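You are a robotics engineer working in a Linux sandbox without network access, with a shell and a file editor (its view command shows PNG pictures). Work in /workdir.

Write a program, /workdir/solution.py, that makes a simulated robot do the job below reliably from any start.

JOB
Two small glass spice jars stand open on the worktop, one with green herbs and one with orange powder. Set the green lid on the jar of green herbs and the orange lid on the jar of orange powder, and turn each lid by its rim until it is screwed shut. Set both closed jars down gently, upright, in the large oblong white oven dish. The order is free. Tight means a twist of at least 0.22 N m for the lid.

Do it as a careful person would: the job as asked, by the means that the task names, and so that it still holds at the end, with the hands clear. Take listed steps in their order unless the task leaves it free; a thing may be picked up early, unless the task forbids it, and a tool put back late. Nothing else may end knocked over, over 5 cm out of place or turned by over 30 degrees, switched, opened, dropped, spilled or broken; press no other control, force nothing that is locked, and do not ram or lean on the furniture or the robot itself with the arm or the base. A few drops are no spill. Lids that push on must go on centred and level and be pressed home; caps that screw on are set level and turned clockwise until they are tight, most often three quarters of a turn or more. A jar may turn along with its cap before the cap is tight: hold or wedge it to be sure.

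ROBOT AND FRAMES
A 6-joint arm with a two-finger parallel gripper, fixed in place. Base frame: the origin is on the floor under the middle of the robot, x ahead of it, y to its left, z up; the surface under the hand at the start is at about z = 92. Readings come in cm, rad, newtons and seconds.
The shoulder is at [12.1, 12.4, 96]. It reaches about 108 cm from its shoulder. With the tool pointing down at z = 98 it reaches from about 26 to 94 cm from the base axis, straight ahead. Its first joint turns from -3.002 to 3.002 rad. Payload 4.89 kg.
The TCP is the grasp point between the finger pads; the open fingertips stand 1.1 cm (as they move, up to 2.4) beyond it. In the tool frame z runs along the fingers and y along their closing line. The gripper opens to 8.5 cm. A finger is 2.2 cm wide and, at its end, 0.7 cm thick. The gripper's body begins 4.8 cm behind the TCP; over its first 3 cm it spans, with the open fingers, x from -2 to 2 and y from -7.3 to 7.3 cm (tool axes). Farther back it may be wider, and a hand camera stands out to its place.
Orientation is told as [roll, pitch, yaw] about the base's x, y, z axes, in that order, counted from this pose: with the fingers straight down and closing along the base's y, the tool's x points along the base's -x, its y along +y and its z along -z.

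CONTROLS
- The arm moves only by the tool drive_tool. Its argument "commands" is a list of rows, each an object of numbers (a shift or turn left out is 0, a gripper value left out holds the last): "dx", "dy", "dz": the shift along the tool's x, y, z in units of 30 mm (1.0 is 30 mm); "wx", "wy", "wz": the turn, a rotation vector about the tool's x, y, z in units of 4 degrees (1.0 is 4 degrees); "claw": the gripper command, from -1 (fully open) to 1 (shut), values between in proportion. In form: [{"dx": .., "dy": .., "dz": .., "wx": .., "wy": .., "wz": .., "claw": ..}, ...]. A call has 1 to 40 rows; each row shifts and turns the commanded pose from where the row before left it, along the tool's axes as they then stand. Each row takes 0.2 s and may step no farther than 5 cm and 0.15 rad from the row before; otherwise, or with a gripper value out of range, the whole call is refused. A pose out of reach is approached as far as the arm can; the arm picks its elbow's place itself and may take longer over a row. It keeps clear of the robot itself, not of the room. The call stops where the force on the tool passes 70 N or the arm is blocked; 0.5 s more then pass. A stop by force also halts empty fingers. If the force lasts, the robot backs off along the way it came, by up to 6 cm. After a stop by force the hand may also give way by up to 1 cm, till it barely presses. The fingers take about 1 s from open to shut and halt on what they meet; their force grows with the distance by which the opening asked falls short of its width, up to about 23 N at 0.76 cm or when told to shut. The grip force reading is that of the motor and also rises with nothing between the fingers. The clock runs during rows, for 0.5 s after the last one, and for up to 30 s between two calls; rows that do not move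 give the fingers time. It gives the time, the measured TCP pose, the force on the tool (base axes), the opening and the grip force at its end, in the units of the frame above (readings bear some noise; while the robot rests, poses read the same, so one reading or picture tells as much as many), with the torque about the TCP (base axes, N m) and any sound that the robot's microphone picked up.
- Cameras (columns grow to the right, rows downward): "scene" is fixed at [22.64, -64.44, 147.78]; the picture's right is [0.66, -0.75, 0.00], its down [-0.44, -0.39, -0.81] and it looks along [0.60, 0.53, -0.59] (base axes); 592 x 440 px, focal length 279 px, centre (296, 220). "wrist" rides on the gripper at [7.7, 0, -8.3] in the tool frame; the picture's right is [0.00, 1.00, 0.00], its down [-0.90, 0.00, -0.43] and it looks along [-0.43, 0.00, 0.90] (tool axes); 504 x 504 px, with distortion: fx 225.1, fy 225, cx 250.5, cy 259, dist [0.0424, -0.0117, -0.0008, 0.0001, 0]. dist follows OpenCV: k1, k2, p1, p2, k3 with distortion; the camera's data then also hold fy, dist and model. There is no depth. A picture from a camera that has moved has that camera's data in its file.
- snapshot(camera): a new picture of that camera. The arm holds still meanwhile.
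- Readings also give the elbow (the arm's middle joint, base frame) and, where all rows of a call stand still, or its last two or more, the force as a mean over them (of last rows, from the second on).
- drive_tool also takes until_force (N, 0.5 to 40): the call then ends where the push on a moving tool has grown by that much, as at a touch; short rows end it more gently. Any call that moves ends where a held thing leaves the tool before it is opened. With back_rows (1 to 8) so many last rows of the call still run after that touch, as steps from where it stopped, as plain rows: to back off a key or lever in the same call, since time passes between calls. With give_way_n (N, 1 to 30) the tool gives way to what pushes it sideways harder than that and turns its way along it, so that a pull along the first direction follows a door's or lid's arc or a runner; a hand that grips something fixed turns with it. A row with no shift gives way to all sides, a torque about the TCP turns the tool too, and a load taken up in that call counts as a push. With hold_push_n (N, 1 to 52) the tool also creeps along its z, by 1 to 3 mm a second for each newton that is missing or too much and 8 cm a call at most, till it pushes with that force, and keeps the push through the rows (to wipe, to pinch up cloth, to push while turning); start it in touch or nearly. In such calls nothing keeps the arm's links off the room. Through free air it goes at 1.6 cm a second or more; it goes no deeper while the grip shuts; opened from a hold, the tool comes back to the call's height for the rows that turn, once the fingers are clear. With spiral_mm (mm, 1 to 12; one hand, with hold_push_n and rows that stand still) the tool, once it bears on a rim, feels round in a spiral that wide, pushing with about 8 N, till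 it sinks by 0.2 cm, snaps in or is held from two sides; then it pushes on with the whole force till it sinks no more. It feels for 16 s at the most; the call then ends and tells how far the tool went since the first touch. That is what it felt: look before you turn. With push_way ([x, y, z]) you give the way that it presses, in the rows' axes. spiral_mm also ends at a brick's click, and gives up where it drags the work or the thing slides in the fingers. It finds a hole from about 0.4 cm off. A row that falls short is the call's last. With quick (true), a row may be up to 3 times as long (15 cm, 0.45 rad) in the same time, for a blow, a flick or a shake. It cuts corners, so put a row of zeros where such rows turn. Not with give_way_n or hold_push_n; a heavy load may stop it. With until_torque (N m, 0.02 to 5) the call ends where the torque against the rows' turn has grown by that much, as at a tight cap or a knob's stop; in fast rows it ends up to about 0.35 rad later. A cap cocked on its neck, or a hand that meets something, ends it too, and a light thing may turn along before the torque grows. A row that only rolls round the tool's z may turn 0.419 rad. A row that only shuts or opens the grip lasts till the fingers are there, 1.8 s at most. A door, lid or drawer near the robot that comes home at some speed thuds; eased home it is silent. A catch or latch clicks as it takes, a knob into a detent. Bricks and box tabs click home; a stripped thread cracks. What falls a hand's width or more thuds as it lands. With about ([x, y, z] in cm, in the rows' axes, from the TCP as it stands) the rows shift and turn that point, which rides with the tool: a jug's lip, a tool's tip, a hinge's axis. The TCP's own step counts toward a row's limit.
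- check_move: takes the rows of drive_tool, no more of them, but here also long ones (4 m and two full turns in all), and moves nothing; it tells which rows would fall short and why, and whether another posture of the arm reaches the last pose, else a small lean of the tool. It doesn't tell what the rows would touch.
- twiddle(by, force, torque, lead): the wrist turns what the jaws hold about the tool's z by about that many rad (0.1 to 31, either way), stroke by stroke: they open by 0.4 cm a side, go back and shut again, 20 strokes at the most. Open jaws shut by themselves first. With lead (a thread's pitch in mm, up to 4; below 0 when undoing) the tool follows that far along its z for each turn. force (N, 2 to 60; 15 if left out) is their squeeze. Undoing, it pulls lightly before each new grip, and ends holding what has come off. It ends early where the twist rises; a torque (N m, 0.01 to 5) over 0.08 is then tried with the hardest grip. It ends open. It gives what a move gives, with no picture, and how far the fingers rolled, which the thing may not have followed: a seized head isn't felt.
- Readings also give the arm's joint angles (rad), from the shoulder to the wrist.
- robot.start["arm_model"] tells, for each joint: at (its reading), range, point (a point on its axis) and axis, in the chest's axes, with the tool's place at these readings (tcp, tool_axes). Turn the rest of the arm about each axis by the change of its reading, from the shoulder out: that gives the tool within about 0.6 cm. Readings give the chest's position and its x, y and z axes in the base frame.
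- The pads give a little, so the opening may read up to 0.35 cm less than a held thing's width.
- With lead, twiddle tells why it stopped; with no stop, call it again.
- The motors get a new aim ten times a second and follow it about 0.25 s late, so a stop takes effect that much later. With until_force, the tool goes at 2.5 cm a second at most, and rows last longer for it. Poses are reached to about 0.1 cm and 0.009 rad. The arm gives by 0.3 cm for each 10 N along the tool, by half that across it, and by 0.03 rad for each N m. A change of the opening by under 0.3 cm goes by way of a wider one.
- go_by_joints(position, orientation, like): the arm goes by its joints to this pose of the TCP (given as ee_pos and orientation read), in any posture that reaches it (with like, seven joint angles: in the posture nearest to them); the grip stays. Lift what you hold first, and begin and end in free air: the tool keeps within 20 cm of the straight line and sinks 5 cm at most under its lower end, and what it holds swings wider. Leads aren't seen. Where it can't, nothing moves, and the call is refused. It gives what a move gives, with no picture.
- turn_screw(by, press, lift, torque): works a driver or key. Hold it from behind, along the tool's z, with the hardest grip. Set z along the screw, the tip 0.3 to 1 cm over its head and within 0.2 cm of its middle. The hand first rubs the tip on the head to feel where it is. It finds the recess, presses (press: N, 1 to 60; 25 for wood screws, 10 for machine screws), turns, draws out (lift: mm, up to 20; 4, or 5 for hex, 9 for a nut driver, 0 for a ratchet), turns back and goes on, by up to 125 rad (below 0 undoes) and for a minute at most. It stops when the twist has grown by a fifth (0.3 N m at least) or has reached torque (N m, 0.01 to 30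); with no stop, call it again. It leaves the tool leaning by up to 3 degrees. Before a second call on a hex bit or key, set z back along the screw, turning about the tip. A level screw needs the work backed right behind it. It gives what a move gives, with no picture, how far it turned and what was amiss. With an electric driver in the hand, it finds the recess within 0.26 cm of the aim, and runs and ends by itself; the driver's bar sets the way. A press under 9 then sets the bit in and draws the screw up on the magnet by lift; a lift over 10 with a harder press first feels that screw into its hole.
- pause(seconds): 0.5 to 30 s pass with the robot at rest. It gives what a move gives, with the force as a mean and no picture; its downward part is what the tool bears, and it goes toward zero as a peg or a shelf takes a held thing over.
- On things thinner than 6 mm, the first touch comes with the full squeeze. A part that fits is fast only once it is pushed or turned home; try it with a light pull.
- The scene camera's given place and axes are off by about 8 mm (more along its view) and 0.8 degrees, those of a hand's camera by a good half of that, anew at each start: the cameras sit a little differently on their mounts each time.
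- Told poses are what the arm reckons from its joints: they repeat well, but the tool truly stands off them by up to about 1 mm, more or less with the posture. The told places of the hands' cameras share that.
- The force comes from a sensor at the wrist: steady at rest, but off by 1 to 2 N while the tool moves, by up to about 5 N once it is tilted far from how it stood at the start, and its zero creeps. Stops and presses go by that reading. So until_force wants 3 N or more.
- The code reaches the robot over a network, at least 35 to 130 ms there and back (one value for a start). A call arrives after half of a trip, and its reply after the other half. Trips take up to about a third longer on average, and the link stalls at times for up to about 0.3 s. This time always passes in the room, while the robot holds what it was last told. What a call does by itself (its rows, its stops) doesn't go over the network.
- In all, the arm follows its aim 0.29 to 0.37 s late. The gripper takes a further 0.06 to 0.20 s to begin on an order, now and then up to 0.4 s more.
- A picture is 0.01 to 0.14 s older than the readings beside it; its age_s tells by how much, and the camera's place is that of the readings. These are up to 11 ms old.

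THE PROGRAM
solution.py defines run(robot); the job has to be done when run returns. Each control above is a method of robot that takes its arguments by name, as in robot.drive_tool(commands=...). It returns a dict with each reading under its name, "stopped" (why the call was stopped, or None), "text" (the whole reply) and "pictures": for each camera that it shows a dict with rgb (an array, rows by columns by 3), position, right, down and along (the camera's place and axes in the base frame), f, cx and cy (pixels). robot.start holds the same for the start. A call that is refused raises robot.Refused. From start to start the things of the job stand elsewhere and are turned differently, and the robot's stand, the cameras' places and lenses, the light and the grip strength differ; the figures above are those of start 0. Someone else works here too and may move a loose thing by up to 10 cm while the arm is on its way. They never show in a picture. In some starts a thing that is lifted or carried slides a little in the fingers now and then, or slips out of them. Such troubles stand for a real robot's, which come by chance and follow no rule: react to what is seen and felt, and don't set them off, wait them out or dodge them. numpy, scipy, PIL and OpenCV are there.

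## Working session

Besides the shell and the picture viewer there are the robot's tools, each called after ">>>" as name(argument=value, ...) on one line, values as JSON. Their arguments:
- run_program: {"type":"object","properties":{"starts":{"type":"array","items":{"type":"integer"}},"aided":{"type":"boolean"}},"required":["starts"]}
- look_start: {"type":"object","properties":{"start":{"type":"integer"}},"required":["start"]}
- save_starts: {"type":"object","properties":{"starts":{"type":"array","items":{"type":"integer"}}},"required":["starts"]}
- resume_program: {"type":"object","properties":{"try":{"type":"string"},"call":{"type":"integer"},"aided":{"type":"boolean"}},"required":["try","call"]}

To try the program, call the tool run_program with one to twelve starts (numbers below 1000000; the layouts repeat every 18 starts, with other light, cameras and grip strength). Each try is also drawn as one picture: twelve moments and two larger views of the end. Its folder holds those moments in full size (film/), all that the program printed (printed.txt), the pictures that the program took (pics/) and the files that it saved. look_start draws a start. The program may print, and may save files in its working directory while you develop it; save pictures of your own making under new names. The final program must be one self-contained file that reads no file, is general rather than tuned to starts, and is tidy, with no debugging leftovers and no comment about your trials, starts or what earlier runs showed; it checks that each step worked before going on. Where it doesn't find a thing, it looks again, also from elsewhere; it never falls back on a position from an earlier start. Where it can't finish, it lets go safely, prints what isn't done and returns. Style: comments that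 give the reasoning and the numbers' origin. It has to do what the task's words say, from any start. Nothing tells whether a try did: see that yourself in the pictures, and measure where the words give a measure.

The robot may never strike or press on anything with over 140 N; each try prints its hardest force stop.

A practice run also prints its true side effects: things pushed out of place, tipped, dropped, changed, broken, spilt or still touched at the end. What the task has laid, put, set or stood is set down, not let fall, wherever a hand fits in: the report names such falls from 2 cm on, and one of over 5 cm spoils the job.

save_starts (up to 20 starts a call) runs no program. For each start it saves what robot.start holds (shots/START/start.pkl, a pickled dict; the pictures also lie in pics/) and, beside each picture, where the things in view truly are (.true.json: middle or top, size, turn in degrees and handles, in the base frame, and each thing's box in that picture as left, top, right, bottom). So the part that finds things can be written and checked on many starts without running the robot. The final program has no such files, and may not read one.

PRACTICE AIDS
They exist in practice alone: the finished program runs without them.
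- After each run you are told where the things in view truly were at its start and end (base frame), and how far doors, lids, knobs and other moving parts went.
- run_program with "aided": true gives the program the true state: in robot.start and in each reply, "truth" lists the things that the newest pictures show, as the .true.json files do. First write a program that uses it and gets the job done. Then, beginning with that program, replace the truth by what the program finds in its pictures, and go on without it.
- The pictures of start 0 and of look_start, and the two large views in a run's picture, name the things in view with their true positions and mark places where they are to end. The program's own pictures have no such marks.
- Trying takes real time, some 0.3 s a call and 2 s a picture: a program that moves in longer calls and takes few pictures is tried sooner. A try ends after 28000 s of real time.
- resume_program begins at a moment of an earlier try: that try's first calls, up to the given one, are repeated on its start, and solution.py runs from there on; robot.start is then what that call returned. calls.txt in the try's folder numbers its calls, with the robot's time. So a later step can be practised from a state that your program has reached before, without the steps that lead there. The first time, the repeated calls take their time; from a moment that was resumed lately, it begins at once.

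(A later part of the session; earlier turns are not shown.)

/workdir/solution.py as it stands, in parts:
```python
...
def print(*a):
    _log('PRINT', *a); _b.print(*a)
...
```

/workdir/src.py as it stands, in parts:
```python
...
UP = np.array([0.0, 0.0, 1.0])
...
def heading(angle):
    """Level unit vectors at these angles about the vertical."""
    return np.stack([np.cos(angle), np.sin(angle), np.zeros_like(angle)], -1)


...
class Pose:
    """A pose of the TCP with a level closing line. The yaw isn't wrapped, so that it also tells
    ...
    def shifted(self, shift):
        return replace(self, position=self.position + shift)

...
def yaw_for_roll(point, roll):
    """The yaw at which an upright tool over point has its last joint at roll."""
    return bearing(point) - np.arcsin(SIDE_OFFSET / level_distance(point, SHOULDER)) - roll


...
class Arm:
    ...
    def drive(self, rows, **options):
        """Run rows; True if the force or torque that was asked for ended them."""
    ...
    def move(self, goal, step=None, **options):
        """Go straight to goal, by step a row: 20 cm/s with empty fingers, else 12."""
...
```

```bash
cd /workdir && awk '/> seat/{p=1} /> run_down/{p=0} p' runs/051_start62/log.txt | cut -c1-220 | sed 's/ o [-0-9. ]* F/ F/; s/ M [-0-9. ]* op/ op/; s/STOP[0-9]*: force on tool c/STOP/' | head -80
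```

```text
  > seat <jar of orange powder [ 73.42 -17.84  97.  ] ax[0. 0. 1.]>
   > find <jar of orange powder [ 73.42 -17.84  97.  ] ax[0. 0. 1.]> 2.15
    #37 5 t 66.1 68.63 -0.82 107.11 F -0.2 -0.2 0.5 op 3.89 24.6 j6 2.4  l 68.6 -0.8 105.5 -45.0 0
    #38 40 t 74.8 69.52 -11.53 107.12 F -0.2 1.1 1.2 op 3.84 24.1 j6 -2.531  l 69.5 -11.5 105.7 -134.0 0
    #39 snap 13
    = fit_lid [V] orange lid [ 69.52 -11.53 105.52] [-0.  0.  1.] a2 -> [[ 69.49 -11.55 105.59],[-0.  0.  1.],0.95]
    = pinpoint V13 <jar of orange powder [ 73.42 -17.84  97.  ] ax[0. 0. 1.]> -> [[ 73.51 -17.89  98.5 ],True]
   #40 4 t 76.7 73.51 -17.83 107.1 F 0.1 0.3 1.3 op 3.84 24.1 j6 -2.601  s 73.5 -17.7 97.0 -117.0 0 l 73.5 -17.8 105.7 -134.0 0
   #41 2 until_f=6.00 t 77.8 73.55 -17.85 106.36 F -0.4 0.7 0.5 op 3.84 24.2 j6 -2.601  s 73.5 -17.7 97.0 -117.0 0 l 73.5 -17.8 105.0 -134.0 0
    #42 4 t 79.3 73.56 -17.85 106.38 F -0.4 0.8 0.2 op 3.84 23.9 j6 -2.601  s 73.5 -17.7 97.0 -117.0 0 l 73.5 -17.8 105.0 -134.0 0
   = weigh  -> -0.45
   #43 3 t 80.7 73.59 -17.86 105.08 F 0.1 -0.5 1.6 op 3.84 23.8 j6 -2.602  s 73.5 -17.7 97.0 -117.0 0 l 73.6 -17.8 103.7 -134.0 0
   #44 18 until_f=4.00 t 84.2 73.55 -17.88 103.13 F -0.4 0.5 1.7 op 3.84 24.4 j6 -2.602 STOP15: force on tool  s 73.5 -17.8 97.0 -117.0 0 l 73.5 -17.8 101.8 -134.0 0
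   #45 2 t 85.3 73.54 -17.88 104.28 F 0.1 -0.2 -1.3 op 3.84 24.0 j6 -2.601  s 73.5 -17.9 98.1 -117.0 0 l 73.5 -17.8 102.9 -134.0 0
   #46 2 t 86.5 73.57 -17.88 103.76 F -0.5 0.2 -0.2 op 3.84 24.0 j6 -2.602  s 73.5 -17.8 97.6 -117.0 0 l 73.6 -17.8 102.4 -134.0 0
    #47 4 t 88.0 73.56 -17.88 103.77 F -0.4 0.4 0.5 op 3.84 23.6 j6 -2.602  s 73.5 -17.8 97.6 -117.0 0 l 73.5 -17.8 102.4 -134.0 0
   = weigh  -> -0.35
   #48 3 t 89.3 73.73 -17.88 105.02 F 0.4 0.1 -0.3 op 3.84 23.6 j6 -2.602  s 73.7 -17.8 98.9 -117.0 0 l 73.7 -17.8 103.6 -134.0 0
   #49 18 until_f=4.00 t 93.2 73.74 -17.88 103.15 F 0.1 0.3 1.5 op 3.84 24.1 j6 -2.601 STOP16: force on tool  s 73.7 -17.9 97.0 -117.0 0 l 73.7 -17.9 101.8 -134.0 0
   #50 2 t 94.3 73.72 -17.89 104.27 F 0.1 -1.2 -0.5 op 3.84 23.6 j6 -2.601  s 73.7 -17.9 98.2 -117.0 0 l 73.7 -17.9 102.9 -134.0 0
   #51 2 t 95.5 73.74 -17.91 103.84 F 0.0 0.7 -0.3 op 3.84 23.4 j6 -2.601  s 73.7 -17.9 97.7 -117.0 0 l 73.7 -17.9 102.5 -134.0 0
    #52 4 t 97.0 73.73 -17.9 103.84 F 0.0 0.2 -0.3 op 3.84 24.0 j6 -2.601  s 73.7 -17.9 97.7 -117.0 0 l 73.7 -17.9 102.5 -134.0 0
   = weigh  -> 0.21
  #53 20 until_f=4.00 t 98.9 73.74 -17.91 103.13 F -0.4 -0.3 1.4 op 3.84 24.0 j6 -2.601 STOP s 73.7 -17.9 97.0 -117.0 0 l 73.7 -17.9 101.8 -134.0 0
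  #54 16 until_f=4.00 t 100.2 73.73 -17.91 103.13 F -0.6 -0.6 1.4 op 3.84 23.7 j6 -2.601 STOP s 73.7 -17.9 97.0 -117.0 0 l 73.7 -17.9 101.8 -134.0 0
  #55 1 t 101.5 73.73 -17.91 103.13 F -0.5 -0.6 1.2 op 5.56 0.0 j6 -2.601  s 73.7 -17.9 97.0 -117.0 0 l 73.7 -17.9 101.7 -134.0 0
  > seat <jar of green herbs [ 70.4 -32.2  97. ] ax[0. 0. 1.]>
   > find <jar of green herbs [ 70.4 -32.2  97. ] ax[0. 0. 1.]> 1.95
    #175 5 t 315.3 84.9 -17.09 107.12 F -0.2 -0.1 1.3 op 3.92 24.7 j6 2.002  l 84.9 -17.1 105.6 -45.0 0
    #176 37 t 323.4 67.88 -25.22 107.26 F -0.6 -0.2 2.2 op 3.92 25.4 j6 -2.541  l 67.9 -25.2 105.7 -157.0 0
    #177 snap 26
    = fit_lid [V] green lid [ 67.85 -25.14 105.71] [ 0. -0.  1.] a2 -> [[ 67.82 -25.15 105.5 ],[ 0. -0.  1.],0.62]
    = pinpoint V26 <jar of green herbs [ 70.4 -32.2  97. ] ax[0. 0. 1.]> -> [[ 70.48 -32.39  98.5 ],True]
   #178 4 t 325.3 70.54 -32.43 107.2 F 0.7 0.9 1.1 op 3.92 24.8 j6 -2.601  s 70.4 -32.2 97.0 159.0 0 l 70.5 -32.3 105.6 -157.0 0
   #179 2 until_f=6.00 t 326.5 70.54 -32.42 106.61 F 0.4 0.2 1.3 op 3.92 24.6 j6 -2.599  s 70.4 -32.2 97.0 159.0 0 l 70.5 -32.4 105.0 -157.0 0
    #180 4 t 328.0 70.53 -32.41 106.6 F 0.2 0.6 1.3 op 3.92 24.7 j6 -2.599  s 70.4 -32.2 97.0 159.0 0 l 70.5 -32.4 105.0 -157.0 0
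   = weigh  -> -1.44
   #181 3 t 329.4 70.59 -32.46 105.23 F 0.4 -0.4 1.9 op 3.92 25.1 j6 -2.601  s 70.4 -32.2 97.0 159.0 0 l 70.6 -32.4 103.7 -157.0 0
   #182 18 until_f=4.00 t 331.7 70.48 -32.46 104.5 F 0.2 -0.4 3.1 op 3.92 24.8 j6 -2.602 STOP s 70.4 -32.2 97.0 159.0 0 l 70.5 -32.4 102.9 -157.0 0
   #183 2 t 332.9 70.59 -32.49 105.83 F -0.2 -0.2 0.7 op 3.92 24.6 j6 -2.613  s 70.4 -32.2 97.0 159.0 0 l 70.6 -32.4 104.3 -156.0 0
   #184 2 t 334.0 70.57 -32.42 105.31 F 0.8 -0.1 1.7 op 3.92 25.5 j6 -2.601  s 70.4 -32.2 97.0 159.0 0 l 70.5 -32.4 103.7 -157.0 0
    #185 4 t 335.5 70.57 -32.44 105.3 F 0.3 -0.2 1.6 op 3.92 24.5 j6 -2.602  s 70.4 -32.2 97.0 159.0 0 l 70.5 -32.4 103.7 -157.0 0
   = weigh  -> -1.59
   #186 1 t 336.4 70.68 -32.46 105.19 F 0.3 -0.7 1.8 op 3.92 24.7 j6 -2.601  s 70.4 -32.2 97.0 159.0 0 l 70.7 -32.4 103.6 -157.0 0
   #187 17 until_f=4.00 t 338.5 70.61 -32.48 104.5 F -0.3 0.4 1.9 op 3.92 24.7 j6 -2.599 STOP s 70.4 -32.2 97.0 159.0 0 l 70.6 -32.4 102.9 -157.0 0
   #188 2 t 339.7 70.76 -32.42 105.86 F 0.4 -0.1 0.7 op 3.92 24.7 j6 -2.601  s 70.4 -32.2 97.0 159.0 0 l 70.7 -32.3 104.3 -157.0 0
   #189 3 t 341.0 70.64 -32.47 105.22 F 0.8 -0.1 1.9 op 3.92 24.1 j6 -2.601  s 70.4 -32.2 97.0 159.0 0 l 70.6 -32.4 103.6 -157.0 0
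    #190 4 t 342.5 70.63 -32.47 105.22 F 0.1 -0.6 1.9 op 3.92 24.5 j6 -2.601  s 70.4 -32.2 97.0 159.0 0 l 70.6 -32.4 103.6 -157.0 0
   = weigh  -> -1.82
   #191 1 t 343.4 70.67 -32.31 105.33 F -0.4 0.4 1.3 op 3.92 24.9 j6 -2.599  s 70.4 -32.2 97.0 159.0 0 l 70.7 -32.3 103.7 -157.0 0
   #192 18 until_f=4.00 t 345.6 70.64 -32.31 104.46 F -0.4 0.4 2.6 op 3.92 24.7 j6 -2.599 STOP s 70.4 -32.2 97.0 159.0 0 l 70.6 -32.2 102.9 -157.0 0
   #193 2 t 346.7 70.56 -32.31 105.9 F -0.5 0.2 1.3 op 3.92 25.0 j6 -2.599  s 70.4 -32.2 97.0 159.0 0 l 70.5 -32.2 104.3 -157.0 0
   #194 3 t 348.0 70.63 -32.34 105.25 F 1.5 -0.3 1.5 op 3.92 24.9 j6 -2.601  s 70.4 -32.2 97.0 159.0 0 l 70.6 -32.3 103.7 -157.0 1
    #195 4 t 349.6 70.63 -32.34 105.25 F 1.3 0.0 1.4 op 3.92 24.8 j6 -2.601  s 70.4 -32.2 97.0 159.0 0 l 70.6 -32.3 103.7 -157.0 1
   = weigh  -> -1.33
   #196 1 t 350.5 70.5 -32.3 105.22 F 0.9 0.4 1.1 op 3.92 24.6 j6 -2.601  s 70.4 -32.2 97.0 159.0 0 l 70.5 -32.2 103.7 -157.0 1
   #197 18 until_f=4.00 t 354.3 70.47 -32.28 103.34 F -0.2 -0.2 0.8 op 3.92 24.3 j6 -2.602 STOP16: force on tool  s 70.5 -32.2 97.0 159.0 0 l 70.5 -32.2 101.8 -157.0 0
   #198 2 t 355.5 70.47 -32.28 104.51 F 0.7 0.2 -0.2 op 3.92 24.5 j6 -2.602  s 70.5 -32.2 98.2 159.0 0 l 70.5 -32.2 102.9 -157.0 0
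   #199 2 t 356.6 70.5 -32.31 104.02 F 0.7 0.2 -0.2 op 3.92 25.0 j6 -2.601  s 70.5 -32.3 97.7 159.0 0 l 70.5 -32.2 102.4 -157.0 0
    #200 4 t 358.1 70.49 -32.3 104.03 F 0.7 0.3 -0.1 op 3.92 24.8 j6 -2.601  s 70.4 -32.3 97.7 159.0 0 l 70.5 -32.2 102.4 -157.0 0
   = weigh  -> 0.12
  #201 20 until_f=4.00 t 360.1 70.49 -32.28 103.33 F 0.4 0.3 1.9 op 3.92 24.6 j6 -2.602 STOP s 70.5 -32.2 97.0 159.0 0 l 70.5 -32.2 101.8 -157.0 0
  #202 16 until_f=4.00 t 361.4 70.49 -32.28 103.33 F 0.3 -0.1 2.0 op 3.92 24.5 j6 -2.602 STOP s 70.5 -32.2 97.0 159.0 0 l 70.5 -32.2 101.8 -157.0 0
  #203 1 t 362.7 70.49 -32.27 103.33 F 0.2 -0.3 1.9 op 5.52 0.0 j6 -2.602  s 70.5 -32.2 97.0 159.0 0 l 70.5 -32.2 101.7 -157.0 0
```

```bash
cd /workdir && cat src.py > solution.py && cat >> solution.py <<'EOF'

def run(robot):
    arm = Arm(robot)
    p = Pose(np.array([70., -15, 112]), yaw_for_roll(np.array([70., -15, 112]), -2.6))
    arm.move(p)
    for n in (4, 10, 20):
        out = []
        for i in range(10):
            arm.move(p.shifted(0.6 * UP + 0.15 * heading(np.array(1.0 * i))), 1.0)
            arm.move(p, 0.3)
            arm.drive([{}] * n)
            out.append(-arm.reading['mean force'][2])
        print(n, np.round(out, 2), np.round(np.mean(out), 2), np.round(np.std(out), 2))
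    for n in (1, 3):
        out = []
        for i in range(10):
            arm.move(p.shifted(0.6 * UP + 0.15 * heading(np.array(1.0 * i))), 1.0)
            arm.move(p, 0.3)
            r = robot.pause(seconds=n)
            out.append(-r.get('mean force', r['ft_force'])[2])
        print('pause', n, np.round(out, 2), np.round(np.mean(out), 2), np.round(np.std(out), 2))
    print(r['text'])
EOF
```

```text
(no output)
```

>>> run_program(starts=[62,54], aided=true)

```text
start 62: the program ran to its end; ended at 256 s after 151 calls; force stops 0; side effects: none; picture: runs/052_start62/film.png
truly, at the start (base frame, cm): spice jar middle [70.4, -32.2, 97.0], turned 159.0 degrees; spice jar middle [73.5, -17.7, 97.0], turned -117.0 degrees; oven dish middle [38.3, -35.5, 95.0], turned 125.0 degrees
truly, at the end (base frame, cm): spice jar middle [70.4, -32.2, 97.0], turned 159.0 degrees; spice jar middle [73.5, -17.7, 97.0], turned -117.0 degrees; oven dish middle [38.3, -35.5, 95.0], turned 125.0 degrees; lid middle [68.6, -0.7, 92.9], turned -45.0 degrees; lid middle [84.9, -17.0, 92.9], turned -45.0 degrees; measuring jug middle [98.4, -40.3, 98.3], turned -51.0 degrees
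truly, parts that move: cutlery drawer slides from 0 (shut) to 400 (open) mm: 0 at the start, 0 to 0 on the way, 0 at the end
4 [-1.17 -0.69 -1.12 -0.98 -1.05 -1.16 -0.98 -0.85 -1.79 -1.9 ] -1.17 0.37
10 [-1.86 -1.01 -1.6  -1.31 -1.41 -1.77 -1.02 -1.51 -0.86 -0.96] -1.33 0.34
20 [-0.81 -1.14 -1.27 -0.95 -0.96 -0.76 -1.67 -0.63 -1.5  -1.36] -1.1 0.32
pause 1 [-1.36 -1.73 -1.13 -1.38 -1.21 -1.02 -1.26 -2.08 -1.53 -1.21] -1.39 0.3
pause 3 [-1.16 -1.45 -1.59 -1.05 -1.73 -1.74 -1.82 -1.55 -1.96 -1.34] -1.54 0.28
time: 255.6
ee_pos: [70.01, -15.01, 112.0]
orientation: [-0.003, 0.002, 2.168]
ft_force: [0.2, 0.7, 1.3]
mean force: [-0.08, 0.58, 1.34]
moment: [-0.1, 0.05, -0.01]
opening: 8.52
finger_force: 0.1
joint angles: [-0.436, 0.363, 0.0, 1.197, 1.564, 1.569, -2.604]
elbow: [19.93, -5.71, 135.7]
chest position: [-0.01, 0.01, 96.01]
chest axes: [[1.0, 0.0, 0.0], [0.0, 1.0, 0.0], [0.0, 0.0, 1.0]]

start 54: the program ran to its end; ended at 262 s after 151 calls; force stops 0; side effects: none; picture: runs/052_start54/film.png
truly, at the start (base frame, cm): spice jar middle [81.4, -14.0, 97.0], turned -74.0 degrees; spice jar middle [75.0, -2.4, 97.0], turned -159.0 degrees; oven dish middle [64.4, -43.5, 95.0], turned 147.0 degrees; lid middle [75.7, 6.4, 92.9], turned -45.0 degrees
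truly, at the end (base frame, cm): spice jar middle [81.4, -14.0, 97.0], turned -74.0 degrees; spice jar middle [75.0, -2.4, 97.0], turned -159.0 degrees; oven dish middle [64.4, -43.5, 95.0], turned 147.0 degrees; lid middle [75.7, 6.4, 92.9], turned -45.0 degrees; lid middle [91.9, -9.9, 92.9], turned -45.0 degrees; measuring jug middle [105.5, -33.2, 98.3], turned -51.0 degrees
4 [-0.43 -0.52 -0.3   0.14  0.05 -0.25 -0.47 -0.34 -0.43  0.02] -0.25 0.23
10 [-0.17 -0.27 -0.38 -0.26 -0.51  0.32 -0.51 -0.12 -0.55 -0.1 ] -0.26 0.25
20 [ 0.02  0.05 -0.38 -0.23 -0.26 -0.4   0.01 -0.15 -0.25 -0.26] -0.18 0.15
pause 1 [-0.36 -0.12 -0.21 -0.25 -0.58 -0.28 -0.36 -0.47 -0.41  0.05] -0.3 0.17
pause 3 [-0.65 -0.12 -0.56 -0.39 -0.45 -0.05 -0.25 -0.18 -0.27 -0.36] -0.33 0.18
time: 261.7
ee_pos: [70.1, -14.98, 112.04]
orientation: [0.0, 0.0, 2.168]
ft_force: [0.3, 0.2, 0.6]
mean force: [0.13, 0.4, 0.36]
moment: [-0.05, 0.05, 0.01]
opening: 8.53
finger_force: 0.1
joint angles: [-0.435, 0.367, 0.0, 1.19, 1.557, 1.571, -2.602]
elbow: [20.1, -5.8, 135.7]
chest position: [0.0, -0.01, 96.0]
chest axes: [[1.0, 0.0, 0.0], [0.0, 1.0, 0.0], [0.0, 0.0, 1.0]]
```

```bash
cd /workdir && ls dev && ls runs | sed 's/_start.*//' | uniq -c | tr '\n' ' ' && grep -il "corner\|inside\|wedge" dev/*.py dev/*.md dev/*.txt 2>/dev/null
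```

```text
base.py
bw
clut.py
clut2.py
data.py
h_drop.py
h_res.py
h_slide.py
h_weigh.py
lg.py
m_scene_0.png
m_scene_1.png
m_scene_2.png
m_wrist_0.png
m_wrist_1.png
m_wrist_2.png
mk.sh
mont.py
mount0.pkl
mount14.pkl
mount4.pkl
mount5.pkl
mount7.pkl
mount9.pkl
moved.py
o.png
ov.py
p.py
pk2m.py
pu.sh
pv.sh
pw.sh
px.sh
py.sh
pz.sh
res.py
seatstat.py
slides.py
src_v1.py
src_v2.py
t1.py
t2.py
t3.py
t4.py
t5.py
v0.py
v1.py
v2.py
v3.py
v4.py
v5.py
v6.py
v7.py
v8.py
wrap.py
x1.py
x10.py
x11.py
x2.py
x3.py
x4.py
x5.py
x6.py
x7.py
x8.py
x9.py
      1 002       1 003       1 004       8 005       6 006       1 007       1 008       1 009       1 010       9 011       9 012       1 013       1 014       1 015       1 016       1 017       1 018       1 019       1 020       1 021       1 022       1 023       1 024       1 025       1 026       1 027       1 028       1 029       1 030       1 031       1 032       1 033       1 034       3 035       8 036       1 037       1 038       9 039       1 040       1 041       2 042       1 043       1 044       1 045       1 046       1 047       1 048       1 049       1 050       9 051       2 052 dev/src_v1.py
dev/src_v2.py
```

```bash
cd /workdir && awk '/> brace/{p=1} /STATE/{p=0} p' runs/051_start54/log.txt | awk '/> tighten/{p=1} /> brace/{p=0} p' | cut -c1-230 | sed 's/ o [-0-9. ]* F/ F/; s/STOP[0-9]*: force on tool c/STOP/' | head -70; grep -h "PRINT \[" runs/05[01]*/log.txt runs/042*/log.txt | sed 's/ *PRINT //' | tr '\n' ' '
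```

```text
  > tighten <jar of orange powder [ 71.31 -32.37  97.2 ] ax[0. 0. 1.]> [[1.30,23,2],[1.40,23,2],[1.35,12,8]] [-0.08 -0.13  0.  ]
   #357 4 hold_pu=25.35 t 558.9 71.39 -32.44 103.09 F 2.6 5.3 22.1 M 0.1 -0.09 0.01 op 3.88 20.1 j6 -2.621  s 71.5 -32.5 97.0 178.0 1 l 71.4 -32.5 101.5 45.0 1
   #358 2 hold_pu=25.35 t 560.1 71.38 -32.6 102.99 F 3.6 1.3 21.4 M -0.08 -0.17 0.16 op 3.91 19.7 j6 -1.827  s 71.4 -32.7 97.0 134.0 0 l 71.3 -32.7 101.5 0.0 0
   #359 4 hold_pu=27.58 t 561.7 71.3 -32.64 102.82 F 5.7 3.0 24.5 M -0.1 -0.2 0.04 op 3.91 19.4 j6 -1.822  s 71.3 -32.7 97.0 133.0 0 l 71.3 -32.7 101.5 -1.0 0
   #360 2 hold_pu=27.58 t 563.0 71.21 -32.69 102.47 F 2.7 1.9 20.7 M -0.02 0.0 0.24 op 3.91 20.1 j6 -1.026  s 71.2 -32.7 97.0 92.0 0 l 71.2 -32.7 101.5 -43.0 0
   > grip_lid <jar of orange powder [ 71.21 -32.69  97.2 ] ax[0. 0. 1.]> 1.15
    #361 4 hold_pu=2.00 t 564.5 71.15 -32.64 102.49 F 1.5 2.1 0.6 M -0.07 -0.17 0.02 op 3.91 19.7 j6 -1.019  s 71.2 -32.6 97.0 91.0 0 l 71.2 -32.7 101.5 -44.0 0
    #362 1 t 565.9 71.08 -32.72 102.38 F -0.4 0.7 0.4 M -0.1 -0.05 0.01 op 5.47 0.1 j6 -1.018  s 71.1 -32.6 97.0 92.0 0 l 71.1 -32.6 101.5 -43.0 0
    #363 7 t 568.1 71.28 -32.63 103.18 F -0.7 0.6 0.8 M -0.08 -0.08 -0.01 op 5.51 0.0 j6 -1.801  s 71.1 -32.6 97.0 92.0 0 l 71.1 -32.6 101.5 -43.0 0
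    #364 1 t 569.5 71.28 -32.61 103.18 F -0.8 0.5 0.8 M -0.07 -0.08 -0.02 op 3.88 19.9 j6 -1.801  s 71.2 -32.6 97.0 92.0 1 l 71.2 -32.7 101.5 -43.0 1
   #365 4 hold_pu=26.86 t 571.0 71.23 -32.64 103.15 F -1.3 5.1 26.6 M 0.04 0.09 -0.02 op 3.88 19.7 j6 -1.803  s 71.2 -32.7 97.0 92.0 0 l 71.2 -32.7 101.5 -43.0 0
   #366 8 hold_pu=26.86 t 573.4 71.25 -32.79 102.68 F 1.9 1.3 25.3 M -0.02 -0.1 0.23 op 3.84 19.7 j6 -0.138  s 71.3 -32.8 97.0 4.0 0 l 71.3 -32.8 101.5 -131.0 0
   > grip_lid <jar of orange powder [ 71.25 -32.79  97.2 ] ax[0. 0. 1.]> 1.15
    #367 4 hold_pu=2.00 t 575.0 71.21 -32.76 102.69 F 2.2 0.3 2.9 M -0.11 -0.26 0.02 op 3.84 19.2 j6 -0.129  s 71.2 -32.7 97.0 4.0 0 l 71.2 -32.7 101.5 -132.0 0
    #368 1 t 576.4 71.12 -32.81 102.6 F -0.9 0.3 0.3 M -0.05 -0.11 -0.01 op 5.47 0.0 j6 -0.131  s 71.2 -32.7 97.0 4.0 0 l 71.2 -32.7 101.5 -132.0 0
    #369 14 t 580.0 71.28 -32.77 103.14 F -0.7 0.0 0.2 M -0.01 -0.08 -0.02 op 5.47 0.1 j6 -1.801  s 71.2 -32.7 97.0 4.0 0 l 71.2 -32.7 101.5 -132.0 0
    #370 1 t 582.0 71.28 -32.76 103.16 F -0.7 0.3 0.0 M -0.05 -0.07 -0.01 op 3.88 19.2 j6 -1.801  s 71.2 -32.7 97.0 4.0 0 l 71.3 -32.7 101.5 -132.0 0
   #371 4 hold_pu=27.84 t 583.6 71.23 -32.77 103.12 F -2.4 4.4 26.5 M 0.1 -0.03 -0.01 op 3.88 19.9 j6 -1.805  s 71.2 -32.7 97.0 4.0 0 l 71.2 -32.7 101.5 -132.0 0
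   #372 2 hold_pu=27.84 t 584.9 71.33 -32.87 102.87 F 0.4 1.9 22.3 M 0.05 -0.16 0.19 op 3.91 19.9 j6 -1.011  s 71.4 -32.8 97.0 -40.0 0 l 71.4 -32.9 101.5 -175.0 0
   #373 4 hold_pu=26.86 t 586.5 71.26 -32.94 102.53 F 0.6 3.3 20.9 M 0.01 -0.13 0.03 op 3.91 19.4 j6 -0.997  s 71.4 -32.9 97.0 -41.0 0 l 71.4 -32.9 101.5 -176.0 0
   #374 10 hold_pu=26.86 until_t=0.23 t 590.9 71.38 -32.95 101.61 F -1.6 1.8 2.2 M -0.1 0.05 -0.02 op 3.84 19.5 j6 -0.007 STOP10: torque grew by s 71.7 -33.1 97.0 -81.0 0 l 71.7 -33.2 101.5 143.0 0
   > grip_lid <jar of orange powder [ 71.38 -32.95  97.2 ] ax[0. 0. 1.]> 1.15
    #375 1 t 592.5 71.39 -32.95 101.58 F -1.0 0.2 0.4 M -0.04 -0.13 0.0 op 6.32 0.0 j6 -0.012  s 71.7 -33.2 97.0 -81.0 0 l 71.7 -33.2 101.5 143.0 0
    > find <jar of orange powder [ 71.38 -32.95  97.2 ] ax[0. 0. 1.]> 1.15
     #376 2 t 593.7 71.38 -32.95 107.18 F -0.9 0.6 -0.6 M -0.09 -0.12 -0.02 op 6.32 0.0 j6 -0.012  s 71.7 -33.2 97.0 -81.0 0 l 71.7 -33.2 101.5 143.0 0
     #377 15 t 597.5 74.78 -25.58 107.19 F -1.1 0.0 0.3 M -0.01 -0.16 -0.01 op 6.32 0.0 j6 -1.688 
     #378 snap 25
       rim [ 0.12 25.  ]
      = fit_lid [V25] orange lid [ 71.39 -33.1  101.5 ] [0. 0. 1.] a2 -> [[ 71.54 -33.12 101.5 ],[0. 0. 1.],0.47]
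     = pinpoint V25 <jar of orange powder [ 71.38 -32.95  97.2 ] ax[0. 0. 1.]> -> [[ 71.54 -33.12 101.5 ],True]
    #379 3 t 599.2 71.5 -33.14 107.13 F -0.4 0.5 0.0 M -0.08 -0.02 0.0 op 6.32 0.2 j6 -1.803  s 71.7 -33.2 97.0 -81.0 0 l 71.7 -33.2 101.5 143.0 0
    #380 3 until_f=6.00 t 600.6 71.58 -33.12 105.81 F -0.8 0.6 0.4 M -0.08 -0.09 0.01 op 6.32 0.1 j6 -1.799  s 71.7 -33.2 97.0 -81.0 0 l 71.7 -33.2 101.5 143.0 0
    #381 6 until_f=6.00 t 602.6 71.56 -33.12 103.22 F -1.0 0.2 0.4 M -0.04 -0.13 0.01 op 6.32 0.0 j6 -1.81  s 71.7 -33.2 97.0 -81.0 0 l 71.7 -33.2 101.5 143.0 0
    #382 1 t 604.0 71.57 -33.12 103.24 F -0.4 0.0 0.6 M -0.02 -0.07 0.0 op 3.88 20.0 j6 -1.81  s 71.6 -33.1 97.0 -81.0 1 l 71.6 -33.1 101.5 143.0 1
   #383 4 hold_pu=27.00 t 605.5 71.6 -33.16 103.18 F 3.6 3.0 25.1 M 0.03 -0.07 0.03 op 3.88 19.7 j6 -1.812  s 71.7 -33.1 97.0 -81.0 1 l 71.6 -33.1 101.5 143.0 1
   #384 10 hold_pu=27.00 until_t=0.23 t 609.5 71.49 -33.24 102.8 F 0.1 1.7 26.7 M 0.09 -0.11 0.21 op 3.88 19.6 j6 -0.773  s 71.6 -33.2 97.0 -136.0 0 l 71.6 -33.2 101.5 88.0 0
   > grip_lid <jar of orange powder [ 71.49 -33.24  97.2 ] ax[0. 0. 1.]> 1.15
    #385 4 hold_pu=2.00 t 611.1 71.42 -33.2 102.79 F 1.5 -0.2 2.7 M -0.04 -0.28 0.02 op 3.88 20.4 j6 -0.763  s 71.5 -33.2 97.0 -137.0 0 l 71.5 -33.2 101.5 88.0 0
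    #386 1 t 612.3 71.44 -33.21 102.68 F -0.9 0.2 0.6 M -0.01 -0.12 0.01 op 5.47 0.0 j6 -0.764  s 71.5 -33.2 97.0 -137.0 0 l 71.5 -33.2 101.5 88.0 0
    #387 9 t 615.0 71.49 -33.27 103.14 F -0.7 0.4 0.3 M -0.06 -0.08 0.0 op 5.47 0.0 j6 -1.798  s 71.5 -33.2 97.0 -137.0 0 l 71.5 -33.2 101.5 88.0 0
    #388 1 t 617.1 71.49 -33.27 103.14 F -0.9 0.2 -0.2 M -0.03 -0.11 0.0 op 3.88 19.3 j6 -1.798  s 71.5 -33.2 97.0 -137.0 0 l 71.5 -33.2 101.5 88.0 0
   #389 4 hold_pu=26.06 t 618.6 71.45 -33.27 103.12 F 1.2 4.9 24.3 M 0.16 0.04 -0.05 op 3.88 19.6 j6 -1.799  s 71.5 -33.2 97.0 -137.0 0 l 71.5 -33.2 101.5 88.0 0
   #390 10 hold_pu=26.06 until_t=0.26 t 620.4 71.52 -33.32 102.85 F -1.0 0.5 2.6 M -0.04 -0.06 -0.01 op 3.84 19.2 j6 -1.457 STOP4: torque grew by  s 71.6 -33.2 97.0 -152.0 0 l 71.6 -33.2 101.5 73.0 0
  PRINT [o 255 True G19]
  > tighten <jar of green herbs [ 71.2  -32.94  97.2 ] ax[-0. -0.  1.]> [[1.30,23,2],[1.40,23,2],[1.35,12,8]] [-0.08 -0.13  0.  ]
   #571 4 hold_pu=24.83 t 935.3 71.24 -32.98 103.16 F 2.2 5.8 23.3 M 0.0 -0.1 0.02 op 3.91 19.4 j6 -2.627  s 71.3 -33.0 97.0 -35.0 1 l 71.2 -33.0 101.5 -6.0 1
   #572 2 hold_pu=24.83 t 936.5 71.27 -33.08 103.06 F 3.3 2.8 21.0 M -0.09 -0.15 0.26 op 3.91 20.0 j6 -1.833  s 71.3 -33.1 97.0 -80.0 0 l 71.3 -33.1 101.5 -51.0 0
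   #573 4 hold_pu=28.00 t 938.1 71.23 -33.14 102.76 F 4.0 3.7 20.4 M 0.03 -0.16 0.06 op 3.91 20.0 j6 -1.827  s 71.3 -33.1 97.0 -80.0 0 l 71.3 -33.1 101.5 -51.0 0
   #574 2 hold_pu=28.00 t 939.4 71.06 -33.21 102.26 F 1.7 2.2 18.6 M -0.04 -0.06 0.21 op 3.88 20.5 j6 -1.028  s 71.2 -33.1 97.0 -121.0 0 l 71.2 -33.1 101.5 -91.0 0
   > grip_lid <jar of green herbs [ 71.06 -33.21  97.2 ] ax[-0. -0.  1.]> 1.14
    #575 4 hold_pu=2.00 t 940.9 71.08 -33.23 102.27 F 1.5 2.1 0.5 M -0.11 -0.2 0.04 op 3.88 19.7 j6 -1.021  s 71.2 -33.1 97.0 -121.0 0 l 71.2 -33.2 101.5 -92.0 0
    #576 1 t 942.3 71.01 -33.26 102.15 F -0.5 0.2 0.6 M -0.04 -0.04 0.02 op 5.47 0.1 j6 -1.023  s 71.2 -33.1 97.0 -121.0 0 l 71.2 -33.1 101.5 -91.0 0
    #577 7 t 944.5 71.06 -33.21 103.23 F -0.1 0.0 -0.2 M -0.02 -0.01 0.0 op 5.47 0.0 j6 -1.799  s 71.2 -33.1 97.0 -121.0 0 l 71.2 -33.1 101.5 -91.0 0
    #578 1 t 947.0 71.07 -33.21 103.23 F -0.3 0.0 0.4 M -0.04 -0.05 0.0 op 3.88 19.5 j6 -1.799  s 71.2 -33.1 97.0 -121.0 1 l 71.1 -33.1 101.5 -92.0 1
   #579 4 hold_pu=26.33 t 948.5 71.09 -33.24 103.18 F 2.0 3.3 23.9 M 0.08 -0.15 -0.01 op 3.88 19.6 j6 -1.801  s 71.2 -33.1 97.0 -121.0 0 l 71.2 -33.1 101.5 -91.0 0
   #580 8 hold_pu=26.33 t 950.9 71.17 -33.25 102.85 F 3.8 3.3 25.0 M 0.0 -0.26 0.27 op 3.84 19.5 j6 -0.138  s 71.4 -33.3 97.0 149.0 0 l 71.4 -33.3 101.5 178.0 0
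   #581 4 hold_pu=28.27 t 952.5 71.13 -33.27 102.62 F 5.3 5.7 24.4 M 0.11 -0.26 0.08 op 3.84 19.6 j6 -0.133  s 71.4 -33.4 97.0 148.0 0 l 71.3 -33.4 101.5 178.0 0
   #582 2 hold_pu=28.27 t 953.8 71.07 -33.43 102.46 F 3.9 1.5 25.1 M -0.03 -0.14 0.21 op 3.84 19.0 j6 0.668  s 71.2 -33.7 97.0 103.0 0 l 71.1 -33.7 101.5 133.0 0
   > grip_lid <jar of green herbs [ 71.07 -33.43  97.2 ] ax[-0. -0.  1.]> 1.14
    #583 4 hold_pu=2.00 t 955.4 71.04 -33.43 102.48 F 4.3 1.5 2.5 M -0.15 -0.24 0.05 op 3.84 18.9 j6 0.67  s 71.1 -33.6 97.0 103.0 0 l 71.1 -33.7 101.5 132.0 0
    #584 1 t 957.2 71.05 -33.43 102.48 F -0.5 0.2 -0.5 M -0.04 -0.05 0.01 op 5.58 0.1 j6 0.672  s 71.1 -33.6 97.0 103.0 0 l 71.1 -33.6 101.5 132.0 0
    #585 21 t 962.2 70.84 -33.48 102.94 F -1.1 -0.3 -0.3 M 0.02 -0.14 0.0 op 5.58 0.1 j6 -1.798  s 71.1 -33.6 97.0 103.0 0 l 71.1 -33.6 101.5 132.0 0
    #586 1 t 964.3 70.86 -33.48 102.96 F -0.4 -0.2 0.1 M 0.0 -0.06 0.0 op 3.94 19.9 j6 -1.799  s 71.0 -33.5 97.0 103.0 2 l 70.8 -33.5 101.5 132.0 2
   #587 4 hold_pu=26.86 t 965.9 70.95 -33.59 102.73 F 4.2 1.1 22.8 M -0.03 -0.23 0.0 op 3.91 19.5 j6 -1.801  s 71.0 -33.6 97.0 103.0 1 l 71.0 -33.6 101.5 132.0 1
   #588 10 hold_pu=26.86 until_t=0.26 t 970.1 70.89 -33.62 101.87 F -1.4 2.0 2.8 M -0.01 -0.03 -0.02 op 3.84 19.9 j6 -0.806 STOP10: torque grew by s 71.0 -33.6 97.0 60.0 0 l 71.0 -33.6 101.5 89.0 0
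   > grip_lid <jar of green herbs [ 70.89 -33.62  97.2 ] ax[-0. -0.  1.]> 1.14
    #589 4 hold_pu=2.00 t 971.7 70.89 -33.62 101.87 F -0.7 0.6 3.4 M -0.04 -0.07 0.0 op 3.84 19.8 j6 -0.812  s 71.0 -33.6 97.0 60.0 0 l 71.0 -33.6 101.5 89.0 0
    #590 1 t 973.1 70.9 -33.61 101.76 F -0.9 0.8 0.5 M -0.13 -0.11 0.01 op 5.58 0.1 j6 -0.812  s 71.0 -33.6 97.0 60.0 0 l 71.0 -33.6 101.5 89.0 0
    #591 9 t 975.7 70.91 -33.61 103.23 F -0.5 0.6 -0.4 M -0.1 -0.05 -0.01 op 5.58 0.1 j6 -1.799  s 71.0 -33.6 97.0 60.0 0 l 71.0 -33.6 101.5 89.0 0
    #592 1 t 977.3 70.92 -33.61 103.24 F -0.6 0.2 -0.1 M -0.07 -0.1 0.0 op 3.88 20.4 j6 -1.799  s 71.0 -33.6 97.0 60.0 0 l 70.9 -33.5 101.5 89.0 0
[g 261 True G43] [o 254 False G20] [o 255 True G19] [g 257 False G20] [g 258 True G20] [o 256 True G26] [o 260 True G26] [g 257 True G26] [g 261 True G26] [o 262 True G32] [g 261 True G32] [o 255 True G27] [g 259 True G27] [g 262 True G27] [o 261 True G39] [g 262 True G37] [o 257 True G28] [g 260 True G28] [o 262 True G32] [g 262 True G33] [o 263 True G38] [g 264 True G37] [o 258 True G24] [o 258 True G25] [g 258 False G25] [g 260 True G25] [o 260 True G33] [g 260 True G33] [o 261 True G44] [g 264 True G44] 
```

```bash
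cd /workdir && for f in dev/x*.py; do echo "== $f $(wc -l < $f)"; head -3 $f | cut -c1-150; done; cat dev/res.py; cat dev/mk.sh; grep -n STATE runs/051_start54/log.txt | head -20
```

```text
== dev/x1.py 15

def _rel(a):
    t = {x['name'][0]: x for x in a.reading['truth'] if x['name'] in ('lid', 'spice jar') and np.hypot(*(np.array(x['centre'][:2]) - a.pose.position[:
== dev/x10.py 11

def _run(robot):
    a = Arm(robot); a.drive([{}]); _b.print(_rel(a))
== dev/x11.py 10

def _run(robot):
    a = Arm(robot); p = a.pose
== dev/x2.py 21

def _rel(a):
    t = {x['name'][0]: x for x in a.reading['truth'] if x['name'] in ('lid', 'spice jar') and np.hypot(*(np.array(x['centre'][:2]) - a.pose.position[:
== dev/x3.py 11

def _base(robot, off=0.4, z=103.5):
    a = Arm(robot); p = np.array([75.12, -2.38, z]); a.move(Pose(p + 4 * UP, a.pose.yaw)); a.move(Pose(p, a.pose.yaw), 1); a.grip(1.95)
== dev/x4.py 5

def _run(robot):
    a, d = _base(robot, 2.0, 103.2)
== dev/x5.py 21

def _fine(a):
    a.drive([{}] * 4, hold_push_n=2); a.move(a.pose.shifted(1.0 * UP)); v = []
== dev/x6.py 12

def _regrip(a, z, back=True):
    a.drive([{}] * 4, hold_push_n=2); a.open(5.5)
== dev/x7.py 11

def _run(robot):
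    a, d = _base(robot, touch=False)
== dev/x8.py 9

def _run(robot):
    a = Arm(robot); p = a.pose
== dev/x9.py 11

def _rel(a):
    t = {x['name'][0]: x for x in a.reading['truth'] if x['name'] in ('lid', 'spice jar') and np.hypot(*(np.array(x['centre'][:2]) - a.pose.position[:
"""python3 dev/res.py job_N.pkl 'code run with job before the loop' -> builds solution.py"""
import sys, base64, zlib, subprocess
blob = base64.b64encode(zlib.compress(open(sys.argv[1], 'rb').read())).decode()
code = sys.argv[2] if len(sys.argv) > 2 else 'pass'
open('dev/h_res.py', 'w').write(f'''
def _run(robot):
    import base64, zlib
    job = _restore(robot, _pk.loads(zlib.decompress(base64.b64decode("{blob}"))))
    job.survey = lambda: None
    O, G = job.jars
    exec({code!r}, globals(), locals())
    try:
        job.do()
    except (Setback, Stuck) as trouble:
        print(f'Stopping: {{trouble}}.')
    job.retire()
    job.report()
''')
subprocess.run(['sh', 'dev/mk.sh', 'dev/h_res.py'] + sys.argv[3:])
#!/bin/sh
cd /workdir; cat src.py dev/wrap.py "$@" > solution.py; python3 -c "import solution"
26: STATE 22
113: STATE 80
433: STATE 321
538: STATE 390
563: STATE 401
570: STATE 404
629: STATE 434
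768: STATE 535
858: STATE 594
901: STATE 616
922: STATE 625
```

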